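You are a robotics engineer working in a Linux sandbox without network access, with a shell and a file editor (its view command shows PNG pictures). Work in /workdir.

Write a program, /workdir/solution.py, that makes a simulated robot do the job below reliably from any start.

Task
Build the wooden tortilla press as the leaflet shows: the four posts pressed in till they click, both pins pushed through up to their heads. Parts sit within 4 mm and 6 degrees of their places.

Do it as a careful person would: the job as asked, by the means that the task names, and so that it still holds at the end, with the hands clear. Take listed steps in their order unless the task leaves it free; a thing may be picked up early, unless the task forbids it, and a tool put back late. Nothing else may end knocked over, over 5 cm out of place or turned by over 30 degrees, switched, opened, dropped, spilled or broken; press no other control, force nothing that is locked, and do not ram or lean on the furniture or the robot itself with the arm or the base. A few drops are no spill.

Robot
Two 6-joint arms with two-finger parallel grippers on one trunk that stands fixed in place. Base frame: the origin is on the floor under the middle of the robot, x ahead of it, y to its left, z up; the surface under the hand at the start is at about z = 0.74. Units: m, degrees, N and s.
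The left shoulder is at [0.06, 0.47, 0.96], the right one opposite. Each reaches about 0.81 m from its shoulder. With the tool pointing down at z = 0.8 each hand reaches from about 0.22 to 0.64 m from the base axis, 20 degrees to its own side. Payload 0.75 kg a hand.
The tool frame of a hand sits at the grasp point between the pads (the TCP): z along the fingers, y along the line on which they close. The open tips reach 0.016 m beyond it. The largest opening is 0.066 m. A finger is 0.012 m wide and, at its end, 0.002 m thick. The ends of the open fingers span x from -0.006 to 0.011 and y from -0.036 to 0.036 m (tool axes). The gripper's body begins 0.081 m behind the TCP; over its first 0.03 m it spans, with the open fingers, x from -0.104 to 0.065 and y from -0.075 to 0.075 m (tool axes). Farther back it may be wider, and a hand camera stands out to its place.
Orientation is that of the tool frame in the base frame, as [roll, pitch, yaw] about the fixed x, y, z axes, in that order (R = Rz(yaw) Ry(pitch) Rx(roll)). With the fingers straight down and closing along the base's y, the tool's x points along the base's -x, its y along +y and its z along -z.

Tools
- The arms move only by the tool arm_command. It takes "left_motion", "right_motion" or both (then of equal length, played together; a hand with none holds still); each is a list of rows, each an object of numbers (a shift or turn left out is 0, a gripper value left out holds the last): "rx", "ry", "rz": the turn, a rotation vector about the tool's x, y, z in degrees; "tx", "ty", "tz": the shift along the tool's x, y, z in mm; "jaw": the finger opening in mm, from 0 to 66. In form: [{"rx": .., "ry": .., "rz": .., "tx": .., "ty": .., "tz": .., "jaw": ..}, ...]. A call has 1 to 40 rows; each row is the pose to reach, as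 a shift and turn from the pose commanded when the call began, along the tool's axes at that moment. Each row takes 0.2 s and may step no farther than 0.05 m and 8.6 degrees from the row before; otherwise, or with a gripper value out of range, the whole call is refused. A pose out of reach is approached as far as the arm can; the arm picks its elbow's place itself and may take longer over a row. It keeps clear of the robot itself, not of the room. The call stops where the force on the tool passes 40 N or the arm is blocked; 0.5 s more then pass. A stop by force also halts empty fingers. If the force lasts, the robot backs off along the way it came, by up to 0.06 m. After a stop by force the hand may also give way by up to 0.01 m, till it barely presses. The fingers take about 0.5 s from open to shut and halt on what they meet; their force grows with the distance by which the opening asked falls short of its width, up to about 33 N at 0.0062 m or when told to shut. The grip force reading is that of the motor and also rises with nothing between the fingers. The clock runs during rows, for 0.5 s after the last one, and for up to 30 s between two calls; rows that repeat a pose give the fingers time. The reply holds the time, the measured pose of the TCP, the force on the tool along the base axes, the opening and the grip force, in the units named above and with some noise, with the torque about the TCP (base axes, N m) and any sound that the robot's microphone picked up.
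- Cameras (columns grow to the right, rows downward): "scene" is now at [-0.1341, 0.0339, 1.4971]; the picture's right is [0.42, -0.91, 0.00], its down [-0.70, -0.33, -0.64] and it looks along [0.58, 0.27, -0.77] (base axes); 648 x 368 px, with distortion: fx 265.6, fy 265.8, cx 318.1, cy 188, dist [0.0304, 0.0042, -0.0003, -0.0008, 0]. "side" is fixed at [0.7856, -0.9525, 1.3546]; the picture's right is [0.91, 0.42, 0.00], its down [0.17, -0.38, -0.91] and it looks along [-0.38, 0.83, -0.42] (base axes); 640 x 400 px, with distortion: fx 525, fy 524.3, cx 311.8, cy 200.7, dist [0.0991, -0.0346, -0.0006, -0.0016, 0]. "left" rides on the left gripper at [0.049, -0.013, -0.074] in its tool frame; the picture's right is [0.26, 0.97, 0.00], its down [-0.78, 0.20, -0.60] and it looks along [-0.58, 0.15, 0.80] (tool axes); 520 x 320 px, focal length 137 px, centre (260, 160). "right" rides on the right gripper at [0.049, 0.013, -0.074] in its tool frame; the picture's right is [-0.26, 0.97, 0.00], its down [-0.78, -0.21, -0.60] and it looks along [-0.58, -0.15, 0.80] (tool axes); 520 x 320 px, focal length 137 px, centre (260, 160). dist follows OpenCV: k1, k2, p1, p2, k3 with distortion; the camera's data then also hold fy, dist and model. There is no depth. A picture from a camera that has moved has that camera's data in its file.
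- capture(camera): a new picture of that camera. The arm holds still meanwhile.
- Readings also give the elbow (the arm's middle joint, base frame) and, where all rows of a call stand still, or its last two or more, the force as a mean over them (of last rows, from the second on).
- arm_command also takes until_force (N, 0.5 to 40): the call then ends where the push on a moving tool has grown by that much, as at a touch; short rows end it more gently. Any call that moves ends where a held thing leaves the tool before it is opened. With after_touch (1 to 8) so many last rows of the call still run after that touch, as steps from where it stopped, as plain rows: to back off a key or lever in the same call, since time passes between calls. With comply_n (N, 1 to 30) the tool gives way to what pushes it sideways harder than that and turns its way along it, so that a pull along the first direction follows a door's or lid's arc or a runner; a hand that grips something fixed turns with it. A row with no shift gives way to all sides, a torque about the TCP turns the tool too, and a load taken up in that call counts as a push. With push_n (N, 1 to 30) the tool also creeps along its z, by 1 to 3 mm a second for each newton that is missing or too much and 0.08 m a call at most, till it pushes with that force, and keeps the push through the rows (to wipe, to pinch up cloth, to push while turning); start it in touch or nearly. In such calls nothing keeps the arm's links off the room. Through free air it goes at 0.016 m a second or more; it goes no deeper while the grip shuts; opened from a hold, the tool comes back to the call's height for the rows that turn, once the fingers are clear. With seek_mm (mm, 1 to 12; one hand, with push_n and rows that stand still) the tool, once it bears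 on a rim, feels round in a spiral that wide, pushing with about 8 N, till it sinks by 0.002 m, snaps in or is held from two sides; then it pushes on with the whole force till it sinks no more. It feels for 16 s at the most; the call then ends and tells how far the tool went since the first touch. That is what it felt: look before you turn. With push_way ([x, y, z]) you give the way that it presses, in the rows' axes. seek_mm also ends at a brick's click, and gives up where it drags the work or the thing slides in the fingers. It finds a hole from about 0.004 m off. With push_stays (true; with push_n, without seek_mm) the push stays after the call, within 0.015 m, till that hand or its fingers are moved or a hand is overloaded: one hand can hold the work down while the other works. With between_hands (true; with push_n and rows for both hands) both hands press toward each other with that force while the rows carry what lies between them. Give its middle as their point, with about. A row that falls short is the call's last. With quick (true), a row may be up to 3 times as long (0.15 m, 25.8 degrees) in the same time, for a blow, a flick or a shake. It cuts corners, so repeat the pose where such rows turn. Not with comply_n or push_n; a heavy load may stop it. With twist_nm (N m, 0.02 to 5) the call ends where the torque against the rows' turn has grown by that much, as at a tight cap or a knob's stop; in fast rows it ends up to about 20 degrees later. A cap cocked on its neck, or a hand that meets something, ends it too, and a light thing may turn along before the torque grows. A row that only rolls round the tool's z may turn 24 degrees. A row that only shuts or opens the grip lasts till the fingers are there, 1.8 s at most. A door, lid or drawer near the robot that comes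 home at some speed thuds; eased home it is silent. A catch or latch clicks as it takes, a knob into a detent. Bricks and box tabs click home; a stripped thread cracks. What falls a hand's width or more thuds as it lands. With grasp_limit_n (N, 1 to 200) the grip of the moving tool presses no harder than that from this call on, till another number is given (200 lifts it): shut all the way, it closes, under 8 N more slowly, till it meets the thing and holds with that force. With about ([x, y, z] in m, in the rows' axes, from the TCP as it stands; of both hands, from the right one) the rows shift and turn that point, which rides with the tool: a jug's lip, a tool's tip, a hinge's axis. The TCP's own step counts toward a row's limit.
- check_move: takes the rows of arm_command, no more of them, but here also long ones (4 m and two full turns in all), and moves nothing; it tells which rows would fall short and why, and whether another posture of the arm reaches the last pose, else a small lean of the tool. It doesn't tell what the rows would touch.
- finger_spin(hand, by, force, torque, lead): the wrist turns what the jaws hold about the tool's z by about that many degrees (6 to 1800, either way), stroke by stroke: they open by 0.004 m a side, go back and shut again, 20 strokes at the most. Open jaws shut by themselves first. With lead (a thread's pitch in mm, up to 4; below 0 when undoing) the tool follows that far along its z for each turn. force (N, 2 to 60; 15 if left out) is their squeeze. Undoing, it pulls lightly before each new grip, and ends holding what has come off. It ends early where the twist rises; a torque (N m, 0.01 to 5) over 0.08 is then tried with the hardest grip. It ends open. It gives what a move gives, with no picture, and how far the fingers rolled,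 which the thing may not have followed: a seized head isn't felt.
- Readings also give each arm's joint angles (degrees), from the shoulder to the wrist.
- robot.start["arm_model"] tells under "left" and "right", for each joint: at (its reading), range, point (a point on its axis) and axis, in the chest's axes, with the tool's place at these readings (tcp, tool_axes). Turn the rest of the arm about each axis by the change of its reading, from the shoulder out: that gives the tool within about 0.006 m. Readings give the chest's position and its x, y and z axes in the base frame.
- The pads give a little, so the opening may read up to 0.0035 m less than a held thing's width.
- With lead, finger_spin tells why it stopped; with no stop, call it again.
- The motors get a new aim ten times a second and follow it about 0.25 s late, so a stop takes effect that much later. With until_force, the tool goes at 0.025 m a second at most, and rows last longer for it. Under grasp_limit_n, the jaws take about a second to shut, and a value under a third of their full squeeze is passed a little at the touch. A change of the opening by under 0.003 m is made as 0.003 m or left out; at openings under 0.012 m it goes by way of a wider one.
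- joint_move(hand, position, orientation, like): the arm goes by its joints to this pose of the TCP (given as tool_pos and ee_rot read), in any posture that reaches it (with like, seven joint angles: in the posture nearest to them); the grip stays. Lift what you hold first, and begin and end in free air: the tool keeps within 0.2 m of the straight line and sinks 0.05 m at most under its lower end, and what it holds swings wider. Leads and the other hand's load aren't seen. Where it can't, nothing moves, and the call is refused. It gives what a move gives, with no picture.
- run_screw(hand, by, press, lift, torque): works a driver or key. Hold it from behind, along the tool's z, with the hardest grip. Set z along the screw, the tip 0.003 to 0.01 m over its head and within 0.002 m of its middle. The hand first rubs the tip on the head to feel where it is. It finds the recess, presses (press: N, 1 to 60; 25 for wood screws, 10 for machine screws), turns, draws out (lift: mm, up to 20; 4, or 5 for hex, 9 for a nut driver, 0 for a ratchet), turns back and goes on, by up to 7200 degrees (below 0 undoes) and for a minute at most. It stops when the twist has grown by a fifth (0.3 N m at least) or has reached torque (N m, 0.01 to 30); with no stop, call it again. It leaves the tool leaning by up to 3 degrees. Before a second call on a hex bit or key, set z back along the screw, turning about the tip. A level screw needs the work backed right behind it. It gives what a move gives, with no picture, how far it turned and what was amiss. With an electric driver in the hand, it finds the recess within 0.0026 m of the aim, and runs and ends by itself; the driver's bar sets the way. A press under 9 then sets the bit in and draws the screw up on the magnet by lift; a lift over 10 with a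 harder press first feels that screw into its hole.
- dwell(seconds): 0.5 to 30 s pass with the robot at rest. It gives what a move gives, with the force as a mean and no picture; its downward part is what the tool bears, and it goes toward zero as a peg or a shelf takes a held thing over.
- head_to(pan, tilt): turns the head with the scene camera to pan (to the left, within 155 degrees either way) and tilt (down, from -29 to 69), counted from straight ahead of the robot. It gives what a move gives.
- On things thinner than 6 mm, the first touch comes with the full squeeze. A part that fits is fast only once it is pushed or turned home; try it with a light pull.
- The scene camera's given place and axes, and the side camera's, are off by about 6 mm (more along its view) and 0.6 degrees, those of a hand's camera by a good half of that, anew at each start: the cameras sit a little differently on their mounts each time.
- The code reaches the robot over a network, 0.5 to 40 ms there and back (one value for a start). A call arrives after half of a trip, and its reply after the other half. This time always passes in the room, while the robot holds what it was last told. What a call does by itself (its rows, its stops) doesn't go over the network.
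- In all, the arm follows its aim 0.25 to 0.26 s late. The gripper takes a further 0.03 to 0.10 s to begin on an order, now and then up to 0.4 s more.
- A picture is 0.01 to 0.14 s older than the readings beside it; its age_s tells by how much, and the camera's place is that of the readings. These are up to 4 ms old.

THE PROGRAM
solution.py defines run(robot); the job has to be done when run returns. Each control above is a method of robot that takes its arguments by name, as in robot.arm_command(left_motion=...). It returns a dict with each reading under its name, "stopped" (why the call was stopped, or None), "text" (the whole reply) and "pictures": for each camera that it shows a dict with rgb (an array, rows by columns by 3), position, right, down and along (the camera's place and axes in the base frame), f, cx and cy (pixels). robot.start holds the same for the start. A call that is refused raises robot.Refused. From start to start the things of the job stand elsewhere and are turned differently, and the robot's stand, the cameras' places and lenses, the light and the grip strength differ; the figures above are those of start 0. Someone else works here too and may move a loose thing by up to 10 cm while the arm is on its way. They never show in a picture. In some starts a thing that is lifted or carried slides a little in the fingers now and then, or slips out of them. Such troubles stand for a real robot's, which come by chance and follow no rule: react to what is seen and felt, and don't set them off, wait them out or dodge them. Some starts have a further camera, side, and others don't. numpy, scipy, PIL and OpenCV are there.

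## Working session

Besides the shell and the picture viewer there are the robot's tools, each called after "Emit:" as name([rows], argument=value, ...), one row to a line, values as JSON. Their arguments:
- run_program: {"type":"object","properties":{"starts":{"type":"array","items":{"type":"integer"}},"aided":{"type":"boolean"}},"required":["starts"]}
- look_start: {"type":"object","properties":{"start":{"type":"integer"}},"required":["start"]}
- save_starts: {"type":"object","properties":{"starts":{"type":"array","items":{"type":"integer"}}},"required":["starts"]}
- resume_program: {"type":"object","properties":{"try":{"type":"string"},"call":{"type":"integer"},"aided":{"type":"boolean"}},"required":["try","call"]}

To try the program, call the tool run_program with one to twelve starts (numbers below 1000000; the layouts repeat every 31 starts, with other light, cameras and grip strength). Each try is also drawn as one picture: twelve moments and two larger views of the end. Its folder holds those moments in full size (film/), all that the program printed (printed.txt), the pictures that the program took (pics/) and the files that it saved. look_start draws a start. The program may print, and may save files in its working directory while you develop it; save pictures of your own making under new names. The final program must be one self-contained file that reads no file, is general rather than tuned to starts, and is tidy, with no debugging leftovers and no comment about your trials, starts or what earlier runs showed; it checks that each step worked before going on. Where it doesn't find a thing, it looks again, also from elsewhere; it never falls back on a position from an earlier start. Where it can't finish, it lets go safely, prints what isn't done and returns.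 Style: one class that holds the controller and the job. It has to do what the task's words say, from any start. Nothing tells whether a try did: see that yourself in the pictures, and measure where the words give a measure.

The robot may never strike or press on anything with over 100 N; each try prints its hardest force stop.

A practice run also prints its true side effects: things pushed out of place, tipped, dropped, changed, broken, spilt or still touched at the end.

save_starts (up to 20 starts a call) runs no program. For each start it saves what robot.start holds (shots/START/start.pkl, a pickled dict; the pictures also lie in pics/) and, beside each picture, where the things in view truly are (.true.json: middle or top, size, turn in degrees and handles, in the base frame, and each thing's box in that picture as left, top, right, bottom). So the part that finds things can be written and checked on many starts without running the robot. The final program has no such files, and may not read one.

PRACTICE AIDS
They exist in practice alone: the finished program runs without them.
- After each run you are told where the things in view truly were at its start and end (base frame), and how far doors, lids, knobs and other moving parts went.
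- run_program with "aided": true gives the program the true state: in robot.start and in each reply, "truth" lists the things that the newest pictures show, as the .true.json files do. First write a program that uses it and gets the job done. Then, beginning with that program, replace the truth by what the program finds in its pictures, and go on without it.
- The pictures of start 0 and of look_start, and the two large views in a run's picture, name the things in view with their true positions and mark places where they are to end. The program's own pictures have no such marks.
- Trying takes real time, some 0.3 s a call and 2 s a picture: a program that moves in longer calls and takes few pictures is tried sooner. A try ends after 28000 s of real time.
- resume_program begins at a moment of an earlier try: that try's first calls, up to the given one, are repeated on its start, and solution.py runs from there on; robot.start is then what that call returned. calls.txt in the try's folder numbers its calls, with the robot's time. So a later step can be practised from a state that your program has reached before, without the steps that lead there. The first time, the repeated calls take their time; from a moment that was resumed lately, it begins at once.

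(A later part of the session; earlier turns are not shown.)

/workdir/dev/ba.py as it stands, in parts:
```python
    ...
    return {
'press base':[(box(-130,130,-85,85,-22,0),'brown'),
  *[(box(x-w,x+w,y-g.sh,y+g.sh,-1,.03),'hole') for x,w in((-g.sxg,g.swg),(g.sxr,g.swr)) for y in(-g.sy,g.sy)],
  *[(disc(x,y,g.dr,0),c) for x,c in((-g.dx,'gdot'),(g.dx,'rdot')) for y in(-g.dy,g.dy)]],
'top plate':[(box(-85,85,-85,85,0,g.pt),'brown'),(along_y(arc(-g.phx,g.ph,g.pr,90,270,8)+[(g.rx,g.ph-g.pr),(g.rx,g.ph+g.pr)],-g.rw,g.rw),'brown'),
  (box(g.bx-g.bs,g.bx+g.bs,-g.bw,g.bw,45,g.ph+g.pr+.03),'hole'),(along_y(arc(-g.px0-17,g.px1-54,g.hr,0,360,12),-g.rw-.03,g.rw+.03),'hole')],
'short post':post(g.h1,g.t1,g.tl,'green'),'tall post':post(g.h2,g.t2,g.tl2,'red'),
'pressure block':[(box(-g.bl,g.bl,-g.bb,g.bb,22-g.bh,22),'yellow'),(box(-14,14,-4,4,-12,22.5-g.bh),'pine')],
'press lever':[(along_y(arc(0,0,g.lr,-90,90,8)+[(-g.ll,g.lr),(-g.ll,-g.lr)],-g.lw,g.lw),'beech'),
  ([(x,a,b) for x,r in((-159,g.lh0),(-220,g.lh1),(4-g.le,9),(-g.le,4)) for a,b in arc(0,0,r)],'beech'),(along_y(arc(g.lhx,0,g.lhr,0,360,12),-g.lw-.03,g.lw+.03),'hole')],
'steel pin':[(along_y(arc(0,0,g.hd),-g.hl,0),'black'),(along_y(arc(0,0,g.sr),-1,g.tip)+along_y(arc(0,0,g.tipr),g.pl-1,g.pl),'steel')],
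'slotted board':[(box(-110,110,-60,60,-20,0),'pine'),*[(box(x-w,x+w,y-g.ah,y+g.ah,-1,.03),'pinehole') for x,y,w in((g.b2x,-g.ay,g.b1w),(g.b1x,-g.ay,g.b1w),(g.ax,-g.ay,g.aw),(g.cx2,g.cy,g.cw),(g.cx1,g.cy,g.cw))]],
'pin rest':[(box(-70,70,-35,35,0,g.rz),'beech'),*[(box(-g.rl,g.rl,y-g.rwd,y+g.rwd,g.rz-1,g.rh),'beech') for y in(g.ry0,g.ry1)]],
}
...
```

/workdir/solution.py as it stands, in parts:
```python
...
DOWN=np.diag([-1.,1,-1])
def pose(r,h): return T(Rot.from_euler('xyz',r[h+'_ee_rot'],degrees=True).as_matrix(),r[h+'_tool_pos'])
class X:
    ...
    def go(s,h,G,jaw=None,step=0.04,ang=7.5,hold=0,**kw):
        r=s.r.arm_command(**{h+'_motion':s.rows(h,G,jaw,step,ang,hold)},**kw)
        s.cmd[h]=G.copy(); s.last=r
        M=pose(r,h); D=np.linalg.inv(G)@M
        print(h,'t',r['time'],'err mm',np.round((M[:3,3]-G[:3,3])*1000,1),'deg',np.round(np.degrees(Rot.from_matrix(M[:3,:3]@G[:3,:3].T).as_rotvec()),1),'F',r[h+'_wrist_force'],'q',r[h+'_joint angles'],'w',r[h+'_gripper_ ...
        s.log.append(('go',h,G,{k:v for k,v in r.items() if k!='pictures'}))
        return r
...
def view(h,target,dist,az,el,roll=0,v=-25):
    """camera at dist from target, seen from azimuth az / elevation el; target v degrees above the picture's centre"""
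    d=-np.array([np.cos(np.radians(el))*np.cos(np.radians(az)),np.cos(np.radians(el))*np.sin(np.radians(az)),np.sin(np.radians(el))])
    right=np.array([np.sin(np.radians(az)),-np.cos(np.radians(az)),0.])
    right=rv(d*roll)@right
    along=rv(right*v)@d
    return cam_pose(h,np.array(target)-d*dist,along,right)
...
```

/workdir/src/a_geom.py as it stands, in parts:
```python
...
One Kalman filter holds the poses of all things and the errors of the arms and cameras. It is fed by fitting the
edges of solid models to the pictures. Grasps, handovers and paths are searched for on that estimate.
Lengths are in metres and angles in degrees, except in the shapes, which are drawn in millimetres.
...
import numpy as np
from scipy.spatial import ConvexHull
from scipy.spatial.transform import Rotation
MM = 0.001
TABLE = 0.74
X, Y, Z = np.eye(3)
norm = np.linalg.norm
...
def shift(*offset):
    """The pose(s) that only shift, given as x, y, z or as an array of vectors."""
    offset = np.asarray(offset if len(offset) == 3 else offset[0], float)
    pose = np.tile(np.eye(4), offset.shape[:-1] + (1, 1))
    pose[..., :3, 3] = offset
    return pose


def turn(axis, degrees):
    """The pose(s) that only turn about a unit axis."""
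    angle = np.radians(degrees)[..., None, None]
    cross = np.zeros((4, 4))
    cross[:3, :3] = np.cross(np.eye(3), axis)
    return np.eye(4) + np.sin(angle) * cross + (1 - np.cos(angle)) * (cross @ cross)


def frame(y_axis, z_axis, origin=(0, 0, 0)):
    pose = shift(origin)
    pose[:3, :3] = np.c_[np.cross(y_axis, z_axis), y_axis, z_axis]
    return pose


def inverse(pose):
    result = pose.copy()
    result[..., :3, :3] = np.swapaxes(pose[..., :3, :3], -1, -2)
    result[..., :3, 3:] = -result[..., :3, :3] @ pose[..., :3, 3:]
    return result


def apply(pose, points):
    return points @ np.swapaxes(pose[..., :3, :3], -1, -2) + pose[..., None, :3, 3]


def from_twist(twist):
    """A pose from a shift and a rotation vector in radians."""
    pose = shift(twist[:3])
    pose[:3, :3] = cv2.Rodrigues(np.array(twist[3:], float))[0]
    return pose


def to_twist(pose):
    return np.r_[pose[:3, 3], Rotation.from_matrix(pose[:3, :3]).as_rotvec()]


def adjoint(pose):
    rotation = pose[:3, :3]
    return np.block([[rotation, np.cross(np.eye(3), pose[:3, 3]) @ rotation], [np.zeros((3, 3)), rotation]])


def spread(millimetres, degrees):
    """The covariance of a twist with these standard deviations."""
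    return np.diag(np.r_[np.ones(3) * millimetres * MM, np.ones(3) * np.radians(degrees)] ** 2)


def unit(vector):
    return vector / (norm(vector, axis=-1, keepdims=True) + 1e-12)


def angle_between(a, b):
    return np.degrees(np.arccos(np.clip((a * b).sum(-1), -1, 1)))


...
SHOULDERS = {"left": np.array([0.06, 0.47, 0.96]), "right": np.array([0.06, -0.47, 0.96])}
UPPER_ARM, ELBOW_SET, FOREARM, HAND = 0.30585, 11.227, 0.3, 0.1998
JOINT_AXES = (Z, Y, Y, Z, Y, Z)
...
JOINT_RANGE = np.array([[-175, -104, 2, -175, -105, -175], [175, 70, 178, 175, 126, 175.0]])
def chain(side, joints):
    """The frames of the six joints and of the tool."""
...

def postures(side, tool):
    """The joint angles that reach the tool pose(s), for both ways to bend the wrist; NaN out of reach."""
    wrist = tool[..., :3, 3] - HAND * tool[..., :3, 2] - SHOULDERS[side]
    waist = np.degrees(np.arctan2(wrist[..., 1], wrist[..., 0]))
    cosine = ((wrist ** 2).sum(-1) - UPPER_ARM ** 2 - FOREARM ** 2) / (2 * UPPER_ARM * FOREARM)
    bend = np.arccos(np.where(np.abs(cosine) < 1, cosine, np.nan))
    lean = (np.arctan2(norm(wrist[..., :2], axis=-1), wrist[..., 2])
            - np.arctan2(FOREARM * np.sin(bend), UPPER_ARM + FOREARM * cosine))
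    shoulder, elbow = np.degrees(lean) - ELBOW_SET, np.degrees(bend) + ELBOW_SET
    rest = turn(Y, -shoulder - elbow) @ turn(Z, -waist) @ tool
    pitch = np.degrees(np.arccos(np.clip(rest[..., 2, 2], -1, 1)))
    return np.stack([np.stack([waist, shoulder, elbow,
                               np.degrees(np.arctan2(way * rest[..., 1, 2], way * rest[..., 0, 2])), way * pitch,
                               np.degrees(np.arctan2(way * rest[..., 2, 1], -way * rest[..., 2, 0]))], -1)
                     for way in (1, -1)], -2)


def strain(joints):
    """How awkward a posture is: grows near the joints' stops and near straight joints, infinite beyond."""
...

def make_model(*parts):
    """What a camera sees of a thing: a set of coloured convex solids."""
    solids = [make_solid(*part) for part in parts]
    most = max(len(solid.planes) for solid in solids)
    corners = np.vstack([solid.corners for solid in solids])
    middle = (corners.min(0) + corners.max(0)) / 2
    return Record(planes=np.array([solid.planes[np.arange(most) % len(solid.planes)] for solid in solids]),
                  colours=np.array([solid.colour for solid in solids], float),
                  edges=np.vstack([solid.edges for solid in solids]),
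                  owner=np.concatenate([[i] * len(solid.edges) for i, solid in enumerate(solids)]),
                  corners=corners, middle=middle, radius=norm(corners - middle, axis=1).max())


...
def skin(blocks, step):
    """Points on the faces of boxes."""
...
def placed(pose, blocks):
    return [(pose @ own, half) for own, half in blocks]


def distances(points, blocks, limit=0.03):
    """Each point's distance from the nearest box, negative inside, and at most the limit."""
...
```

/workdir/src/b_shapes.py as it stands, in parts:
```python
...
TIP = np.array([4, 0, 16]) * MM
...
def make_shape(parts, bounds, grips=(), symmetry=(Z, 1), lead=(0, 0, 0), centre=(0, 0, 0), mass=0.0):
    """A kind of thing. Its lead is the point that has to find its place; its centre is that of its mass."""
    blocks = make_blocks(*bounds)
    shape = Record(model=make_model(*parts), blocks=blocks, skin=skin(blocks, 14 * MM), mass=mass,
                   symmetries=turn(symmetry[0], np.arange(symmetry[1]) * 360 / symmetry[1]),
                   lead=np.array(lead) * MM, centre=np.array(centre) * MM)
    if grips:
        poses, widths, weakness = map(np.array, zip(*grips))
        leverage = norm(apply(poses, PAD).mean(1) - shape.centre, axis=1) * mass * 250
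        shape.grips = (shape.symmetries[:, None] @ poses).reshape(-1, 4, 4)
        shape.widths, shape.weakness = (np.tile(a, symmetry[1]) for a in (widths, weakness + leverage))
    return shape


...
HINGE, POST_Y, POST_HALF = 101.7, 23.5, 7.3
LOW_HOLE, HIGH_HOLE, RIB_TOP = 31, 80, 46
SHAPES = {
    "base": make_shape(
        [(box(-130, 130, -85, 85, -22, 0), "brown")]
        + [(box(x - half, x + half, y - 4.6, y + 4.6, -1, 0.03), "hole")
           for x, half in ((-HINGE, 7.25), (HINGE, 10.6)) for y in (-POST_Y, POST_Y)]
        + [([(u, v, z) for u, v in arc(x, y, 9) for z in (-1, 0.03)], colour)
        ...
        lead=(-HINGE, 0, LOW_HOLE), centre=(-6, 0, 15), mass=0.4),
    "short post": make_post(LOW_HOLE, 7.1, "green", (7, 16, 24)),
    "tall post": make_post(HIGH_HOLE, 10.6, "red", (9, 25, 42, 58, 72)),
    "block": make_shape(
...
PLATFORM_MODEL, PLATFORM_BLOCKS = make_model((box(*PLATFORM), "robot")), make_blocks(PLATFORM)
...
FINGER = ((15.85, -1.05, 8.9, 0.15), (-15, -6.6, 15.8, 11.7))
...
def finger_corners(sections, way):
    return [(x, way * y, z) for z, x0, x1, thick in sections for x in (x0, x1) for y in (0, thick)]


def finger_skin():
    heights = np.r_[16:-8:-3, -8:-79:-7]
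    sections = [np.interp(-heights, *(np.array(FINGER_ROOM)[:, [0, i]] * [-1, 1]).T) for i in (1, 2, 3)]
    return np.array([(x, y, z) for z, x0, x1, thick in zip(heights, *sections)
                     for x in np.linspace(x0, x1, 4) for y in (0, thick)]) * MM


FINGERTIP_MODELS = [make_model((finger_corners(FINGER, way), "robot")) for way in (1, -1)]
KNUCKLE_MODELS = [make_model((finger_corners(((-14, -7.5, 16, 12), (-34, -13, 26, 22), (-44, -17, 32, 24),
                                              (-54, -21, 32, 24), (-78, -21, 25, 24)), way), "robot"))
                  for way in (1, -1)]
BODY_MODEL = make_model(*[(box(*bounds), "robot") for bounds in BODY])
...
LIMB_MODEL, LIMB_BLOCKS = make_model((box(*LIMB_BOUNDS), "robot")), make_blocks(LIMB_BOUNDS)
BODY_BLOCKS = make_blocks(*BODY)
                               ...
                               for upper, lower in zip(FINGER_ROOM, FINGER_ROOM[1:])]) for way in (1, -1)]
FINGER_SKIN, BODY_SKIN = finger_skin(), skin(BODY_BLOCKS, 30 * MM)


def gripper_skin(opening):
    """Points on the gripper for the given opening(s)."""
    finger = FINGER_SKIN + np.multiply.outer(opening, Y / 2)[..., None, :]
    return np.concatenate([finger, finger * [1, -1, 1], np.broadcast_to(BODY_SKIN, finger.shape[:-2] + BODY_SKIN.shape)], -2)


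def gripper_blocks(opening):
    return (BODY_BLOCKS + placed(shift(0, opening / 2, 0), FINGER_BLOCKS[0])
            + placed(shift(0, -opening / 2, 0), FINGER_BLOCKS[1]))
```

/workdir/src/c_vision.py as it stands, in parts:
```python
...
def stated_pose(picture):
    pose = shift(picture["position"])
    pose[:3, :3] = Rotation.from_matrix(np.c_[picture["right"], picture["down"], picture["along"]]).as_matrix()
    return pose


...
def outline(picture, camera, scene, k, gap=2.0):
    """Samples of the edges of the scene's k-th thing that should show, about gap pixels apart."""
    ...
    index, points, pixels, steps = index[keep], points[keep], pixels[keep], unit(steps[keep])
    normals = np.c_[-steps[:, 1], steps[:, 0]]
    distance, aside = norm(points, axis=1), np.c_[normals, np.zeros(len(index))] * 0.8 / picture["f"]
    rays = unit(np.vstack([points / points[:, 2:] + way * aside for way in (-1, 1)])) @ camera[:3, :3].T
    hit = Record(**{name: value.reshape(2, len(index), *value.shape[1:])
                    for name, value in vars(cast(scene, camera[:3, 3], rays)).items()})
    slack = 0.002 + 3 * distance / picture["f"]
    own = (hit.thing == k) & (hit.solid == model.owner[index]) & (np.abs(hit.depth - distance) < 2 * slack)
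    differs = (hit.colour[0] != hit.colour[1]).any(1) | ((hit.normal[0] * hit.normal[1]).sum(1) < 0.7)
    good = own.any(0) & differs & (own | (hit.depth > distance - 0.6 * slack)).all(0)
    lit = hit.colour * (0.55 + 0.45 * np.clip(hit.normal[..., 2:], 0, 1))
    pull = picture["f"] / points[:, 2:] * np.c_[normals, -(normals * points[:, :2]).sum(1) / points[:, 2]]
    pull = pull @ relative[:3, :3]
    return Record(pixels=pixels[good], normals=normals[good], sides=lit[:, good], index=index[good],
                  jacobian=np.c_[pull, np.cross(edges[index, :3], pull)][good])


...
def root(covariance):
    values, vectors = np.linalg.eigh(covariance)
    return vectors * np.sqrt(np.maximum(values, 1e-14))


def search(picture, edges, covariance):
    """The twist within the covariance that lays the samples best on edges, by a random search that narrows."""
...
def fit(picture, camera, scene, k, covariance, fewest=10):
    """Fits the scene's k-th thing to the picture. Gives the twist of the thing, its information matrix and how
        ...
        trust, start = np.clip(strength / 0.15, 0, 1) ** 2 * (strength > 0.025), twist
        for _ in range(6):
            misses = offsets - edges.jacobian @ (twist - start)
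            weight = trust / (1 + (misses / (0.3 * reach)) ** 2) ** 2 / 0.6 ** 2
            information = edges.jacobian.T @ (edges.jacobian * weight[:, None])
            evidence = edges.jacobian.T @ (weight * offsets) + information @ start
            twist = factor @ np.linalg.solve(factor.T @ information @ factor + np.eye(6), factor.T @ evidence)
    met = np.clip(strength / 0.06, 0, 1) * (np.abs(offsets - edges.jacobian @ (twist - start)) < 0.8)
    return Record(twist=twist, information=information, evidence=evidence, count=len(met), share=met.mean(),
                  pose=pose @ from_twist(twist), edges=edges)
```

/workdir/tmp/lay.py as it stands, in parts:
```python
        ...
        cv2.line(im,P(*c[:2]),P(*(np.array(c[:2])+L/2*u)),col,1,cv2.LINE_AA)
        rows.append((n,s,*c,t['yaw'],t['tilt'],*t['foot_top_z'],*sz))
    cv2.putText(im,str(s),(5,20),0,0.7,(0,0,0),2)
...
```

View /workdir/tmp/m.png

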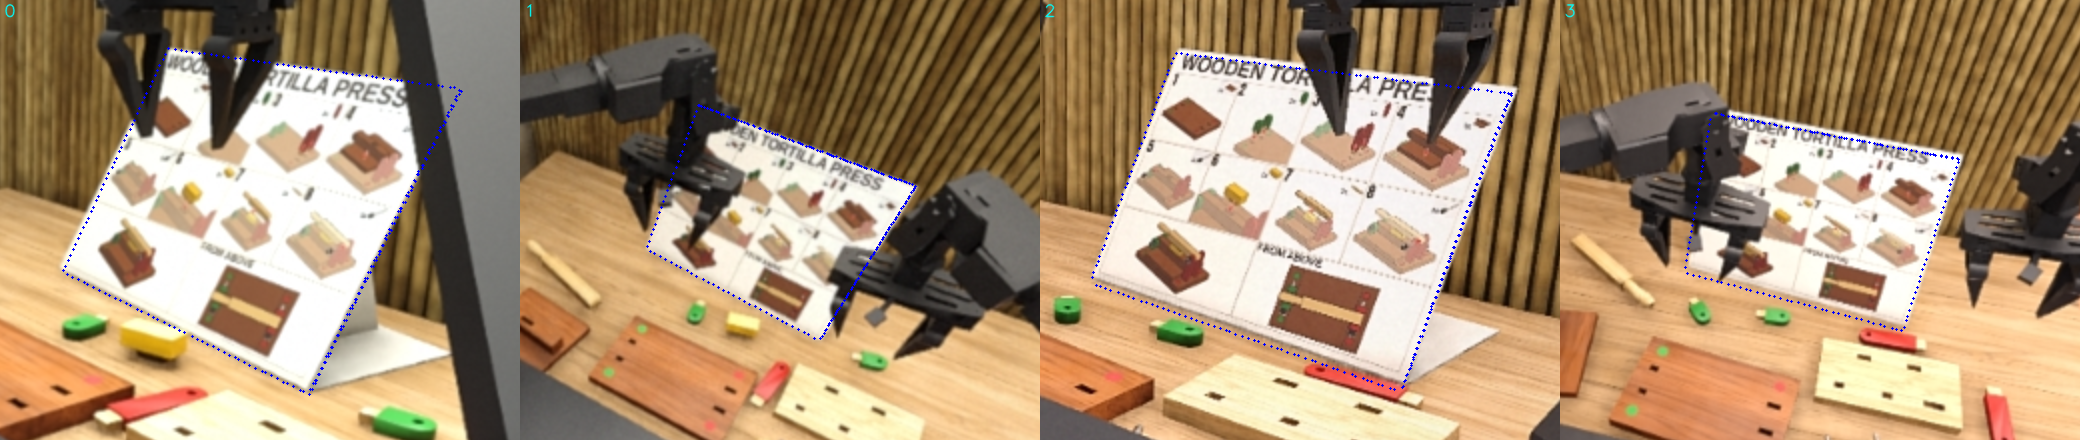

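```bash
cd /workdir && python3 - <<'E'
import re
s=open('src/a_geom.py').read()
s=s.replace('''def make_model(*parts):
    """What a camera sees of a thing: a set of coloured convex solids."""''','''def make_model(*parts, creases=True):
    """What a camera sees of a thing: a set of coloured convex solids, with or without the edges within a colour."""''')
s=s.replace("corners=corners, middle=middle, radius=norm(corners - middle, axis=1).max())","corners=corners, middle=middle, radius=norm(corners - middle, axis=1).max(), creases=creases)")
s=s.replace("from scipy.spatial import ConvexHull","from scipy.linalg import block_diag\nfrom scipy.spatial import ConvexHull")
s=s.replace('''def postures(side, tool):''','''def gravity_torques(frames, payload):
    """The torque of the arm's weight and of a payload about each joint."""
    places = [frames[2][:3, 3], frames[4][:3, 3], (frames[4][:3, 3] + frames[6][:3, 3]) / 2, frames[6][:3, 3]]
    weights = 9.81 * np.array([1.0, 0.7, 0.7, payload])
    return np.array([frames[i][:3, :3] @ JOINT_AXES[i] @ np.cross(weights @ (places - frames[i][:3, 3]) if i < 2 else
                                                                  weights[1:] @ (places[1:] - frames[i][:3, 3]), -Z)
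                     for i in range(6)])


def hand_camera_mount(side):
    way = 1 if side == "left" else -1
    pose = shift(0.0487, -0.0128 * way, -0.0742)
    pose[:3, :3] = Rotation.from_matrix([[0.2561 * way, -0.7752, -0.5774], [0.9666, 0.2049 * way, 0.1538 * way],
                                         [-0.0009 * way, -0.5975, 0.8018]]).as_matrix()
    return pose


def postures(side, tool):''')
open('src/a_geom.py','w').write(s)
s=open('src/c_vision.py').read()
s=s.replace("| ((hit.normal[0] * hit.normal[1]).sum(1) < 0.7)","| (model.creases & (hit.normal.prod(0).sum(1) < 0.7))")
s=s.replace('''return Record(twist=twist, information=information, evidence=evidence, count=len(met), share=met.mean(),
                  pose=pose @ from_twist(twist), edges=edges)''','''return Record(relative=inverse(camera) @ pose @ from_twist(twist), twist=twist, information=information,
                  slope=evidence - information @ twist, count=len(met), share=met.mean(), edges=edges)''')
open('src/c_vision.py','w').write(s)
s=open('src/b_shapes.py').read()
s=s.replace('''FINGERTIP_MODELS = [make_model((finger_corners(FINGER, way), "robot")) for way in (1, -1)]''','''FINGERTIP_MODELS = [make_model((finger_corners(FINGER, way), "robot"), creases=False) for way in (1, -1)]''')
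s=s.replace("skin=skin(blocks, 14 * MM), mass=mass,","mass=mass,")
s=s.replace("        poses, widths, weakness = map(np.array, zip(*grips))\n","        shape.skin = skin(blocks, 14 * MM)\n        poses, widths, weakness = map(np.array, zip(*grips))\n")
s=s.replace('''FINGER_SKIN, BODY_SKIN = finger_skin(), skin(BODY_BLOCKS, 30 * MM)
''','''FINGER_SKIN, BODY_SKIN = finger_skin(), skin(BODY_BLOCKS, 30 * MM)
SKIN_MARGIN = np.clip(-0.08 * np.r_[FINGER_SKIN[:, 2], FINGER_SKIN[:, 2], BODY_SKIN[:, 2]] - 0.002, 0, 0.01)
''')
open('src/b_shapes.py','w').write(s)
E
cat > src/d_sense.py <<'E'

# ---------------------------------------------------------------- the controller and the job

# An arm's errors: joint offsets, give per N m, a part that changes from posture to posture, the shoulder's shift.
OFFSETS, GIVE, LOCAL, STAND = slice(0, 6), slice(6, 12), slice(12, 18), slice(18, 21)
LOCAL_ERROR = np.array([0.05, 0.05, 0.07, 0.12, 0.12, 0.15])
ARM_ERROR = np.r_[[1.5, 1.5, 2, 3, 3, 3], [1e-4, 0.12, 0.25, 0.8, 0.8, 1e-4], LOCAL_ERROR, [4 * MM] * 3]
MODEL_ERROR = spread(0.25, 0.2)
GOOD_SHARE = 0.55


class Setback(Exception):
    """Something did not go as planned; the step is worth another try."""


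class PressBuilder:
    def __init__(self, robot):
        self.robot = robot
        self.covariance = np.zeros((0, 0))
        self.bodies, self.things, self.arms, self.cameras = [], [], {}, {}
        for side in SHOULDERS:
            self.arms[side] = Record(
                side=side, errors=np.zeros(len(ARM_ERROR)), states=self.add_states(np.diag(ARM_ERROR ** 2)),
                joints=None, aim=None, held=None, way=np.zeros(6), lag=np.array([0, -0.6, -0.3, 0, 0, 0.0]),
                play=np.array([0.3, 0.45, 0.35, 0.12, 0.15, 0.35]))
            self.cameras[side] = self.add_body(self.arms[side], hand_camera_mount(side), spread((2, 2, 4), 0.35))
        for name in ("scene", "side"):
            if name in robot.start["pictures"]:
                stand = Record(parent=None, pose=np.eye(4), states=None)
                self.cameras[name] = self.add_body(stand, np.eye(4), spread((6, 6, 11), 0.6))
        self.note(robot.start)

    # ------------------------------------------------------------ the estimate

    def add_states(self, covariance):
        first = len(self.covariance)
        self.covariance = block_diag(self.covariance, covariance)
        return np.arange(first, len(self.covariance))

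    def add_body(self, parent, pose, covariance, **more):
        self.bodies.append(Record(parent=parent, pose=pose, states=self.add_states(covariance), **more))
        return self.bodies[-1]

    def other(self, arm):
        return self.arms["left" if arm.side == "right" else "right"]

    def error_basis(self, arm, joints):
        """How the joints' true angles depend on the arm's errors."""
        torques = gravity_torques(chain(arm.side, joints), arm.held.shape.mass if arm.held else 0)
        return np.c_[np.eye(6), np.diag(torques), np.eye(6), np.zeros((6, 3))]

    def arm_frames(self, arm):
        frames = chain(arm.side, arm.joints + arm.basis @ arm.errors)
        return shift(arm.errors[STAND]) @ np.array(frames)

    def pose(self, body):
        """Where an arm's tool, a camera or a thing is in the room."""
        if body is None:
            return np.eye(4)
        return self.arm_frames(body)[-1] if hasattr(body, "joints") else self.pose(body.parent) @ body.pose

    def jacobian(self, body):
        """How the body's twist depends on the filter's states."""
        result = np.zeros((6, len(self.covariance)))
        if hasattr(body, "joints"):
            frames = self.arm_frames(body)
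            back = inverse(frames[-1])
            axes = np.array([adjoint(back @ joint)[:, 3:] @ axis for joint, axis in zip(frames, JOINT_AXES)])
            result[:, body.states] = np.radians(axes.T) @ body.basis
            result[:3, body.states[STAND]] = back[:3, :3]
        elif body is not None:
            result = adjoint(inverse(body.pose)) @ self.jacobian(body.parent)
            if body.states is not None:
                result[:, body.states] += np.eye(6)
        return result

    def relative(self, body, reference):
        """The body's pose as seen from the reference, and the jacobian of its twist."""
        pose = inverse(self.pose(reference)) @ self.pose(body)
        return pose, self.jacobian(body) - adjoint(inverse(pose)) @ self.jacobian(reference)

    def doubt(self, body, reference):
        jacobian = self.relative(body, reference)[1]
        return jacobian @ self.covariance @ jacobian.T

    def measure(self, body, reference, pose, information, slope=np.zeros(6), floor=MODEL_ERROR):
        """Takes in a measured pose of the body as seen from the reference."""
        soften = np.linalg.inv(np.eye(6) + information @ floor)
        information, slope = soften @ information, soften @ slope
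        done = np.zeros(len(self.covariance))
        for _ in range(3):
            present, jacobian = self.relative(body, reference)
            miss = to_twist(inverse(present) @ pose) + jacobian @ done
            cross = self.covariance @ jacobian.T
            gain = cross @ np.linalg.inv(np.eye(6) + information @ jacobian @ cross)
            change = gain @ (information @ miss + slope) - done
            done += change
            for arm in self.arms.values():
                arm.errors += change[arm.states]
            for each in self.bodies:
                each.pose = each.pose @ from_twist(change[each.states])
            if norm(jacobian @ change) < 0.01:
                break
        self.covariance -= gain @ information @ cross.T
        self.covariance = (self.covariance + self.covariance.T) / 2

    def loosen(self, body, covariance):
        self.covariance[np.ix_(body.states, body.states)] += covariance

    def put(self, body, parent, pose, covariance):
        """Forgets what was known of the body and sets it anew."""
        body.parent, body.pose = parent, pose
        self.covariance[body.states] = self.covariance[:, body.states] = 0
        self.loosen(body, covariance)

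    def attach(self, body, parent):
        """From now on the body moves with this parent."""
        pose, jacobian = self.relative(body, parent)
        cross = jacobian @ self.covariance
        self.covariance[body.states], self.covariance[:, body.states] = cross, cross.T
        self.covariance[np.ix_(body.states, body.states)] = cross @ jacobian.T
        body.parent, body.pose = parent, pose

    def note(self, reply):
        """Takes in the readings of a reply."""
        for side, arm in self.arms.items():
            tool = shift(reply[side + "_tool_pos"])
            tool[:3, :3] = Rotation.from_euler("xyz", reply[side + "_ee_rot"], degrees=True).as_matrix()
            sense = -1 if side == "left" else 1
            coarse = np.delete(reply[side + "_joint angles"], 2) * [sense, 1, 1, sense, 1, sense]
            joints = min(postures(side, tool), key=lambda each: np.abs(each - coarse).max())
            joints = joints if np.abs(joints - coarse).max() < 1 else coarse
            if arm.joints is not None and np.abs(joints - arm.joints).max() > 0.1:
                keep = 0.9 * np.exp(-np.abs(joints - arm.joints).max() / 20)
                local = arm.states[LOCAL]
                arm.errors[LOCAL] *= keep
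                self.covariance[local] *= keep
                self.covariance[:, local] *= keep
                self.covariance[local, local] += (1 - keep ** 2) * LOCAL_ERROR ** 2
            arm.joints, arm.basis = joints, self.error_basis(arm, joints)
            arm.opening, arm.force = reply[side + "_gripper_width"], np.array(reply[side + "_wrist_force"])
        return reply

    # ------------------------------------------------------------ looking

    def known(self):
        return [thing for thing in self.things if thing.found]

    def robot_scene(self):
        scene = [(PLATFORM_MODEL, np.eye(4))]
        for arm in self.arms.values():
            frames = self.arm_frames(arm)
            fingers = [frames[-1] @ shift(0, way * arm.opening / 2, 0) for way in (1, -1)]
            scene += [(LIMB_MODEL, frames[1] @ turn(Y, ELBOW_SET)), (LIMB_MODEL, frames[3]), (BODY_MODEL, frames[-1]),
                      *zip(FINGERTIP_MODELS, fingers), *zip(KNUCKLE_MODELS, fingers)]
        return scene

    def scene(self, first):
        """All that may show in a picture, beginning with the given thing."""
        things = [first] + [thing for thing in self.known() if thing is not first]
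        return [(thing.shape.model, self.pose(thing)) for thing in things] + self.robot_scene()

    def photograph(self, name):
        picture = dict(self.robot.capture(camera=name)["pictures"][name], camera=self.cameras[name])
        if name not in self.arms:
            picture["camera"].parent.pose = stated_pose(picture)
        return picture

    def look(self, name, *focus):
        """Takes a picture and learns from it. Tells whether the things in focus were all found in it."""
        return self.study(self.photograph(name), focus)

    def study(self, picture, focus=()):
        camera, robot = picture["camera"], self.robot_scene()
        things = self.known()
        scene = [(thing.shape.model, self.pose(thing)) for thing in things] + robot
        outlines = [outline(picture, self.pose(camera), scene, k) for k in range(len(things))]
        order = sorted(range(len(things)), key=lambda k: (things[k].missed > 0, -len(outlines[k].pixels)))
        standing = [k for k in order if not hasattr(things[k].parent, "joints") and len(outlines[k].pixels) >= 10]
        guess = self.guess_camera(picture, [(things[k], outlines[k]) for k in standing]) if standing else None
        for thing in self.things:
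            thing.seen = False
        for k in order:
            thing = things[k]
            if len(outlines[k].pixels) >= 10 or any(thing is each for each in focus):
                carried = hasattr(thing.parent, "joints")
                self.sight(picture, thing, any(thing is each for each in focus), None if carried else guess)
                guess = None if thing.seen and not carried and len(outlines[k].pixels) > 60 else guess
        return all(thing.seen for thing in focus)

    def guess_camera(self, picture, sighted):
        """Where a camera of doubtful pose is, judged by all that stands in its view; None if it is known well."""
        pose, doubt = self.pose(picture["camera"]), self.doubt(picture["camera"], sighted[0][0])
        edges = Record(pixels=np.vstack([each.pixels for _, each in sighted]),
                       normals=np.vstack([each.normals for _, each in sighted]),
                       sides=np.hstack([each.sides for _, each in sighted]),
                       jacobian=np.vstack([-each.jacobian @ adjoint(inverse(self.pose(thing)) @ pose)
                                           for thing, each in sighted]))
        if np.median(norm(edges.jacobian @ root(doubt), axis=1)) < 2.5:
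            return None
        return pose @ from_twist(search(picture, edges, doubt))

    def sight(self, picture, thing, in_focus, guess=None):
        """Fits one thing to the picture. A thing in focus is also sought farther off, for it may have moved."""
        camera, scene = picture["camera"], self.scene(thing)
        self.loosen(thing, spread(0.03, 0.02))
        pose, doubt = self.pose(camera), self.doubt(thing, camera)
        if guess is not None:
            lever = adjoint(inverse(scene[0][1]) @ guess)
            pose, doubt = guess, self.doubt(thing, None) + lever @ spread(3, 0.7) @ lever.T
        result = fit(picture, pose, scene, 0, 2 * doubt)
        if in_focus:
            freedom = self.freedom(thing)
            wider = fit(picture, pose, scene, 0, 2 * doubt + freedom)
            if wider and wider.share > GOOD_SHARE and (
                    not result or wider.share > result.share + 0.05 + 2 / wider.count):
                self.loosen(thing, freedom)
                result = wider
        if result and result.share > GOOD_SHARE + 2 / result.count:
            self.measure(thing, camera, result.relative, result.information, result.slope)
            thing.seen, thing.missed = True, 0
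        elif result and result.count > 40 and result.share < 0.35:
            thing.missed += 1
        return result

    def freedom(self, thing, millimetres=7, degrees=8):
        """The covariance of a slide: between the fingers for a held thing, else level."""
        if hasattr(thing.parent, "joints"):
            axes = inverse(thing.pose) @ shift(0, 0, 0.006) @ turn(X, 90)
        else:
            axes = inverse(self.pose(thing)) @ shift(apply(self.pose(thing), thing.shape.model.middle[None])[0])
        return adjoint(axes) @ spread((millimetres, millimetres, 0.3), (0.5, 0.5, degrees)) @ adjoint(axes).T

    def calibrate_mount(self, picture, arm):
        """Finds how a hand's camera sits on its mount from the fingertips in its picture."""
        camera = picture["camera"]
        for model, way in zip(FINGERTIP_MODELS, (1, -1)):
            finger = Record(parent=arm, pose=shift(0, way * arm.opening / 2, 0), states=None)
            scene = [(model, self.pose(finger))] + [each for each in self.robot_scene() if each[0] is not model]
            result = fit(picture, self.pose(camera), scene, 0, 2 * self.doubt(finger, camera))
            if result and result.share > 0.7:
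                self.measure(finger, camera, result.relative, result.information, result.slope, spread(0.15, 0.7))

E
cat > src/f_move.py <<'E'
    # ------------------------------------------------------------ moving

    def joints_for(self, arm, tool, bend=None):
        """The joint readings at which the tool is truly at the pose, with the wrist bent as now unless told."""
        joints = postures(arm.side, shift(-arm.errors[STAND]) @ tool)
        joints = joints[int(arm.joints[4] + arm.errors[4] < 0) if bend is None else bend]
        if np.isnan(joints).any():
            raise Setback("a pose is out of reach")
        joints = joints - self.error_basis(arm, joints) @ arm.errors
        if (joints < JOINT_RANGE[0]).any() or (joints > JOINT_RANGE[1]).any():
            raise Setback("a pose is beyond a joint's range")
        return joints

    def command(self, arm, aims, jaw=None, **options):
        """One call with a row for each of the commanded joint angles."""
        steps = inverse(chain(arm.side, arm.aim)[-1]) @ chain(arm.side, np.array(aims))[-1]
        rows = [dict(zip(("tx", "ty", "tz", "rx", "ry", "rz"), map(float, [*twist[:3] / MM, *np.degrees(twist[3:])])))
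                for twist in map(to_twist, steps)]
        if jaw is not None:
            rows[0]["jaw"] = float(np.clip(jaw / MM, 0, 66))
        reply = self.note(self.robot.arm_command(**{arm.side + "_motion": rows}, **options))
        arm.aim = aims[-1]
        if reply["stopped"]:
            arm.aim, arm.way = arm.joints + arm.lag, np.zeros(6)
            raise Setback(reply["stopped"])
        return reply

    def play(self, arm, aims, pace=1.0, jaw=None):
        """Moves the aim along a path of joint angles, starting and ending gently."""
        aims = np.vstack([arm.aim, aims])
        aims = np.vstack([np.linspace(a, b, int(np.abs(b - a).max() / 2) + 2)[:-1] for a, b in zip(aims, aims[1:])]
                         + [aims[-1]])
        tools = chain(arm.side, aims)[-1]
        turns = Rotation.from_matrix((inverse(tools[:-1]) @ tools[1:])[:, :3, :3]).magnitude()
        effort = np.max([norm(np.diff(tools[:, :3, 3], axis=0), axis=1) / 0.04, np.degrees(turns) / 7.5,
                         np.abs(np.diff(aims, axis=0)).max(1) / 9], 0)
        effort = np.r_[0, np.cumsum(effort + 1e-9)] / pace
        count = int(np.ceil(effort[-1])) + (effort[-1] > 0.5)
        marks = np.cumsum(np.r_[0.5, np.ones(max(count - 2, 0)), 0.5][:count])
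        rows = np.array([np.interp(marks / marks[-1] * effort[-1], effort, each) for each in aims.T]).T
        rows[:, 2] = np.maximum(rows[:, 2], ELBOW_SET + 4)
        rows = np.clip(rows, JOINT_RANGE[0] + 0.2, JOINT_RANGE[1] - 0.2)
        for first in range(0, count, 22):
            reply = self.command(arm, rows[first:first + 22], jaw)
        return reply

    def follow(self, arm, path, pace=1.0, jaw=None, free=True, extra=0.0):
        """Moves along a path of joint readings. The aim leads each joint by its sag and its friction; in free air
        both are learnt from how far the joint fell short."""
        aims, before = [], arm.joints
        for joints in path:
            moves = np.abs(joints - before) > 0.04
            arm.way = np.where(moves, np.sign(joints - before), arm.way)
            aims.append(joints + arm.lag + arm.play * arm.way + extra)
            before = np.where(moves, joints, before)
        far = np.abs(path[-1] - arm.joints).max() > 15
        reply = self.play(arm, aims, pace, jaw)
        if free:
            short = np.clip(path[-1] - arm.joints, -1.5, 1.5)
            arm.lag = arm.lag + (0.7 if far else 0.45) * short
            arm.play = np.clip(arm.play + (0.05 if far else 0.2) * short * arm.way, 0.05, 1.0)
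        return reply

    def line(self, arm, tool):
        """The joint readings along the straight line from where the tool is to the pose."""
        start = self.pose(arm)
        twist = to_twist(inverse(start) @ tool)
        count = int(max(norm(twist[:3]) / 0.015, np.degrees(norm(twist[3:])) / 4)) + 1
        path = np.array([self.joints_for(arm, start @ from_twist(twist * (i + 1) / count)) for i in range(count)])
        if np.abs(np.diff(np.vstack([arm.joints, path]), axis=0)).max() > 40:
            raise Setback("a joint would have to swing round")
        return path

    def glide(self, arm, tool, pace=0.5, **options):
        return self.follow(arm, self.line(arm, tool), pace, **options)

    def settle(self, arm, tool, tolerance=1.0 * MM, point=TIP, tries=4):
        """Brings the tool to the pose till the given point of it is within the tolerance."""
        for _ in range(tries):
            miss = inverse(tool) @ self.pose(arm)
            if norm(apply(miss, point[None]) - point) < tolerance and norm(to_twist(miss)[3:]) < tolerance / 0.07:
                return True
            self.glide(arm, tool)
        return False

    def set_jaw(self, arm, opening):
        return self.command(arm, [arm.aim], opening)

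    def swing(self, arm, joints):
        """Goes by the joints, which also makes the commanded pose known exactly."""
        tool, sense = chain(arm.side, joints)[-1], -1 if arm.side == "left" else 1
        reply = self.note(self.robot.joint_move(
            hand=arm.side, position=tool[:3, 3].tolist(),
            orientation=Rotation.from_matrix(tool[:3, :3]).as_euler("xyz", degrees=True).tolist(),
            like=np.insert(joints * [sense, 1, 1, sense, 1, sense], 2, 0).tolist()))
        arm.aim, arm.way = joints, np.zeros(6)
        if reply["stopped"]:
            arm.aim = arm.joints + arm.lag
            raise Setback(reply["stopped"])

    def obstacles(self, arm, *without):
        """The boxes that this arm has to keep clear of."""
        other = self.other(arm)
        frames = self.arm_frames(other)
        blocks = self.furniture(arm.held, *without) + placed(frames[-1], gripper_blocks(other.opening))
        return blocks + placed(frames[3], LIMB_BLOCKS) + placed(frames[1] @ turn(Y, ELBOW_SET), LIMB_BLOCKS)

    def furniture(self, *without):
        return PLATFORM_BLOCKS + [block for thing in self.known() if not any(thing is each for each in without)
                                  for block in placed(self.pose(thing), thing.shape.blocks)]

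    def path_room(self, arm, path, opening):
        """The clearance of the hand and its load at close steps along a path of joint readings."""
        steps = np.vstack([np.linspace(a, b, int(np.abs(b - a).max() / 1.5) + 2) for a, b in zip(path, path[1:])])
        frames = chain(arm.side, steps + arm.basis @ arm.errors)
        own = gripper_skin(opening)
        if arm.held:
            own = np.vstack([own, apply(arm.held.pose, arm.held.shape.skin)])
        points = np.hstack([apply(frames[-1], own), apply(frames[3], skin(LIMB_BLOCKS, 0.08))]) + arm.errors[STAND]
        room = np.minimum(distances(points, self.obstacles(arm), 0.04), points[..., 2] - TABLE).min(1)
        return room, apply(frames[-1], own)

    def raised(self, arm, joints, height):
        """The same posture with the hand higher, and nearer the shoulder if it has to be."""
        tool = chain(arm.side, joints)[-1]
        inward = unit((SHOULDERS[arm.side] - tool[:3, 3]) * [1, 1, 0])
        for back in (0, 0.03, 0.08):
            result = postures(arm.side, shift(height * Z + back * inward) @ tool)[int(joints[4] < 0)]
            if np.abs(result - joints).max() < 50 and (result > JOINT_RANGE[0]).all() and (result < JOINT_RANGE[1]).all():
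                return result
        return joints - [0, height / 0.008, 0, 0, 0, 0]

    def travel(self, arm, tool, bend, jaw=None):
        self.travel_to(arm, self.joints_for(arm, tool, bend), jaw)

    def travel_to(self, arm, goal, jaw=None):
        """Goes to a posture on the lowest path that is clear."""
        opening = arm.opening if jaw is None else max(jaw, arm.opening)
        ends = self.path_room(arm, [arm.joints, goal], opening)[0][[0, -1]]
        best, best_room = None, -np.inf
        for height, tuck in ((0, 0), (0.03, 0), (0.06, 0), (0.1, 0), (0.15, 0), (0.06, 1), (0.12, 1), (0.22, 0)):
            path = [arm.joints, self.raised(arm, arm.joints, height), self.raised(arm, goal, height), goal]
            if tuck:
                path[2:2] = [np.r_[each[0], 0, 75, each[3:]] for each in path[1:3]]
            room, points = self.path_room(arm, path, opening)
            run = np.r_[0, np.cumsum(norm(np.diff(points, axis=0), axis=2).max(1))]
            needed = np.minimum(0.022, np.minimum(ends[0] + 0.15 * run, ends[1] + 0.15 * (run[-1] - run)) - 0.003)
            if (room - needed).min() > best_room:
                best, best_room = path, (room - needed).min()
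            if best_room >= 0:
                break
        if best_room < -0.012:
            raise Setback("no clear path")
        self.follow(arm, best[1:], 0.6 if arm.held and arm.held.shape.mass > 0.2 else 1.0, jaw)

    def park(self, arm):
        """Takes the hand aside, out of the other's way and out of the head's view."""
        self.travel_to(arm, np.array([-20 if arm.side == "left" else 0, -25, 85, 0, 75, 0.0]))

E
cat > src/g_plan.py <<'E'
    # ------------------------------------------------------------ planning

    def reach(self, arm, tools):
        """For runs of tool poses, the last axis but two: the strain of the worst pose and the wrist's bend."""
        joints = postures(arm.side, shift(-arm.errors[STAND]) @ tools) - arm.basis @ arm.errors
        cost = strain(joints).max(-2)
        cost[~(np.ptp(joints, axis=-3).max(-1) < 70)] = np.inf
        return cost.min(-1), cost.argmin(-1)

    @staticmethod
    def room(tools, openings, blocks, table=True):
        """The least clearance of the gripper over runs of tool poses, each run with its own opening."""
        if not len(tools):
            return np.zeros(0)
        points = apply(tools, gripper_skin(openings)[:, None])
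        gaps = distances(points, blocks, 0.02)
        if table:
            gaps = np.minimum(gaps, 4 * (points[..., 2] - TABLE))
        return (gaps - SKIN_MARGIN).min((1, 2))

    def rate(self, arm, tools, cost, widths, blocks, checked, margins, most=400):
        """Adds to the cost of runs of tool poses what reach and clearance cost, and picks the jaws' margins."""
        strains, bends = self.reach(arm, tools)
        cost = cost + strains
        index = np.argsort(cost)[:min(np.isfinite(cost).sum(), 4 * most)]
        heights = apply(tools[index], gripper_skin(widths[index])[:, None, ::5])[..., 2].min((1, 2))
        index = index[heights > TABLE][:most]
        total, openings = np.full(len(cost), np.inf), widths.copy()
        for margin in margins:
            gap = self.room(tools[index, checked], widths[index] + 2 * margin, blocks)
            trial = cost[index] + np.where(gap > 1.2 * MM, 5 * np.clip(1 - gap / margins[0], 0, 1) ** 2, np.inf)
            better = trial < total[index]
            total[index[better]], openings[index[better]] = trial[better], widths[index[better]] + 2 * margin
            index = index[gap < margin - 1.5 * MM]
        return Record(cost=total, bend=bends, opening=openings)

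    def pick_ways(self, arm, part, pose=None):
        """What each grip costs for taking the part from where it lies."""
        shape, pose = part.shape, self.pose(part) if pose is None else pose
        tools = pose @ shape.grips
        runs = np.stack([tools @ shift(0, 0, -0.05), tools @ shift(0, 0, -0.02), tools, shift(0, 0, 0.04) @ tools], 1)
        tilt = angle_between(tools[:, :3, 2], -Z)
        cost = np.where(tilt < 72, shape.weakness + (tilt / 50) ** 2, np.inf)
        blocks = self.furniture(part) + placed(pose, shape.blocks)
        return self.rate(arm, runs, cost, shape.widths, blocks, slice(0, 3), (8 * MM, 5 * MM, 3 * MM))

    def place_ways(self, arm, step, part, grips, widths):
        """What each grip costs for bringing the part to its place."""
        base = self.pose(self.base)
        goal, back = base @ step.entered, base[:3, :3] @ -step.way
        tools = goal @ grips
        runs = np.stack([shift(back * step.hover) @ tools, shift(back * step.hover / 2) @ tools, tools,
                         tools @ shift(0, 0, -0.04)], 1)
        tilt = angle_between(tools[:, :3, 2], -Z)
        lead = apply(inverse(grips), part.shape.lead[None])[:, 0]
        bearing = np.degrees(np.arctan2(lead[:, 0] - 0.0487, lead[:, 2] + 0.0742))
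        hidden = np.clip((bearing - 5) / 12, 0, 1) + np.clip((-27 - bearing) / 8, 0, 1)
        cost = np.where(tilt < 65, (tilt / step.tilt) ** 2 + step.sight * hidden + 8 * norm(lead, axis=1), np.inf)
        blocks = self.furniture(part) + placed(goal, part.shape.blocks)
        ways = self.rate(arm, runs, cost, widths, blocks, slice(2, 4), (5 * MM,))
        index = np.flatnonzero(np.isfinite(ways.cost))
        ways.cost[index[self.room(runs[index, :2], widths[index], self.furniture(part)) < 2 * MM]] = np.inf
        return ways

    def place_costs(self, arm, step, part):
        """For each of the shape's grips, the least cost of placing the part in any of its like poses."""
        shape = part.shape
        cost = self.place_ways(arm, step, part, shape.grips, shape.widths).cost.reshape(len(shape.symmetries), -1)
        return np.tile(cost.min(0), len(cost)) + shape.weakness

    def pairings(self, part, holds, cost, wanted):
        """The cheapest handovers from one of the holds to one of the shape's grips, as new holds."""
        shape, index = part.shape, np.flatnonzero(np.isfinite(cost))
        if not holds or not len(index):
            return []
        grips, widths = np.array([hold.grip for hold in holds]), np.array([hold.width for hold in holds])
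        apart = angle_between(grips[:, None, :3, 2], shape.grips[index, :3, 2])
        bound = np.array([hold.cost for hold in holds])[:, None] + cost[index] + 2 + ((apart - 105) / 50) ** 2
        bound[apart < 55] = np.inf
        order = np.argsort(bound, axis=None)[:min(np.isfinite(bound).sum(), 3000)]
        found = []
        for first in range(0, len(order), 150):
            i, j = np.unravel_index(order[first:first + 150], bound.shape)
            if len(found) >= wanted and found[wanted - 1].cost < bound[i[0], j[0]]:
                break
            takes, openings = shape.grips[index[j]], shape.widths[index[j]] + 0.016
            gap = 2 * self.room(takes[:, None], openings, shape.blocks, False)
            runs = inverse(grips[i])[:, None] @ takes[:, None] @ shift(np.outer([0, -0.025], Z))
            for width in np.unique(widths):
                rows = np.flatnonzero((widths[i] == width) & (gap > 0.008))
                blocks = gripper_blocks(width) + gripper_blocks(width + 0.016)[len(BODY_BLOCKS):]
                for opening in (openings[rows], openings[rows] - 0.016):
                    gap[rows] = np.minimum(gap[rows], self.room(runs[rows], opening, blocks, False))
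                gap[(widths[i] == width) & ~np.isin(np.arange(len(gap)), rows)] = 0
            found += [Record(cost=bound[i[n], j[n]] + 4 * max(0, 1 - gap[n] / 0.009) ** 2, grip=takes[n],
                             width=shape.widths[index[j[n]]], before=holds[i[n]]) for n in np.flatnonzero(gap > 0.0025)]
            found.sort(key=lambda hold: hold.cost)
        return found[:wanted]

    def meeting(self, part, giver, given, taken):
        """The best pose in the air for handing the part over between two grips."""
        taker = self.other(giver)
        wrists = [apply(grip, -HAND * Z[None])[0] - part.shape.centre for grip in (given, taken)]
        across = unit(wrists[0] - wrists[1]) * (1 if giver.side == "left" else -1)
        up = wrists[0] + wrists[1] + 1e-3 * given[:3, 0]
        level = inverse(frame(across, unit(up - across * (up @ across)), part.shape.centre))
        x, y, z, yaw, pitch, roll = np.array(np.meshgrid(
            (0.36, 0.43), (-0.08, 0.0, 0.08), (0.85, 0.89, 0.95), (-45, -20, 0, 20, 45), (-75, -50, -25, 0, 25, 50),
            (-20, 0, 20))).reshape(6, -1)
        poses = shift(np.c_[x, y, z]) @ turn(Z, yaw) @ turn(Y, pitch) @ turn(X, roll) @ level
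        runs = [(poses @ grip)[:, None] @ shift(np.outer([0, -0.06], Z)) for grip in (given, taken)]
        (cost, bends), (more, more_bends) = self.reach(giver, runs[0]), self.reach(taker, runs[1])
        cost = cost + more + 12 * (z - 0.85) + (yaw / 60) ** 2 + (roll / 40) ** 2
        index = np.argsort(cost)[:min(np.isfinite(cost).sum(), 150)]
        blocks = self.furniture(part)
        points = np.hstack([apply(run[index, k], gripper_skin(0.05)[::2]) for run in runs for k in (0, 1)]
                           + [apply(poses[index], part.shape.skin)])
        index = index[np.minimum(distances(points, blocks), points[..., 2] - TABLE - 0.02).min(1, initial=1) > 0.02]
        if len(index):
            return Record(pose=poses[index[0]], cost=cost[index[0]], bends=(bends[index[0]], more_bends[index[0]]))
        return None

    def plan(self, step, part):
        """The cheapest chain of holds, from the table or the present grip to one that can place the part."""
        shape, chains = part.shape, []
        finals = {side: self.place_costs(arm, step, part) for side, arm in self.arms.items()}
        for side, arm in self.arms.items():
            if arm.held is part:
                grip = inverse(part.pose)
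                holds = [Record(cost=0.0, grip=grip, width=arm.width, before=None)]
                direct = [self.place_ways(arm, step, part, shape.symmetries @ grip,
                                          np.full(len(shape.symmetries), arm.width)).cost.min()]
            elif self.other(arm).held is part:
                continue
            else:
                ways = self.pick_ways(arm, part)
                index = np.argsort(ways.cost)[:np.isfinite(ways.cost).sum()]
                holds = [Record(cost=ways.cost[i], grip=shape.grips[i], width=shape.widths[i], before=None,
                                bend=ways.bend[i], opening=ways.opening[i]) for i in index]
                direct = finals[side][index]
            chains += [(hold.cost + cost, arm, [hold]) for hold, cost in zip(holds, direct) if np.isfinite(cost)]
            other = self.other(arm)
            if shape.mass < 0.2:
                ends = self.pairings(part, holds[:60], finals[other.side], 6)
                chains += self.completed(part, arm, ends)
                if min([each[0] for each in chains], default=99) > 12:
                    between = self.pairings(part, holds[:20], shape.weakness, 150)[::3]
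                    chains += self.completed(part, arm, self.pairings(part, between, finals[side], 4))
        return min(chains, key=lambda each: each[0], default=None)

    def completed(self, part, first_arm, ends):
        """Those chains of holds for whose handovers there are meeting places, with their whole cost."""
        chains = []
        for end in ends:
            holds, arm, cost = [end], first_arm, end.cost
            while holds[0].before:
                holds.insert(0, holds[0].before)
            for given, taken in zip(holds, holds[1:]):
                taken.meeting = self.meeting(part, arm, given.grip, taken.grip)
                arm, cost = self.other(arm), cost + (taken.meeting.cost / 2 if taken.meeting else np.inf)
            if np.isfinite(cost):
                chains.append((cost, first_arm, holds))
        return chains

E
cat > src/bb_steps.py <<'E'

def make_step(name, kind, place, way, hover, tilt, sight, short=0):
    """A part's place on the base and the way it goes in, from how far off; how well a tilted hand does for it and
    how much it matters to see its lead; and by how much it is first left short of its place."""
    place = shift(np.array(place) * MM)
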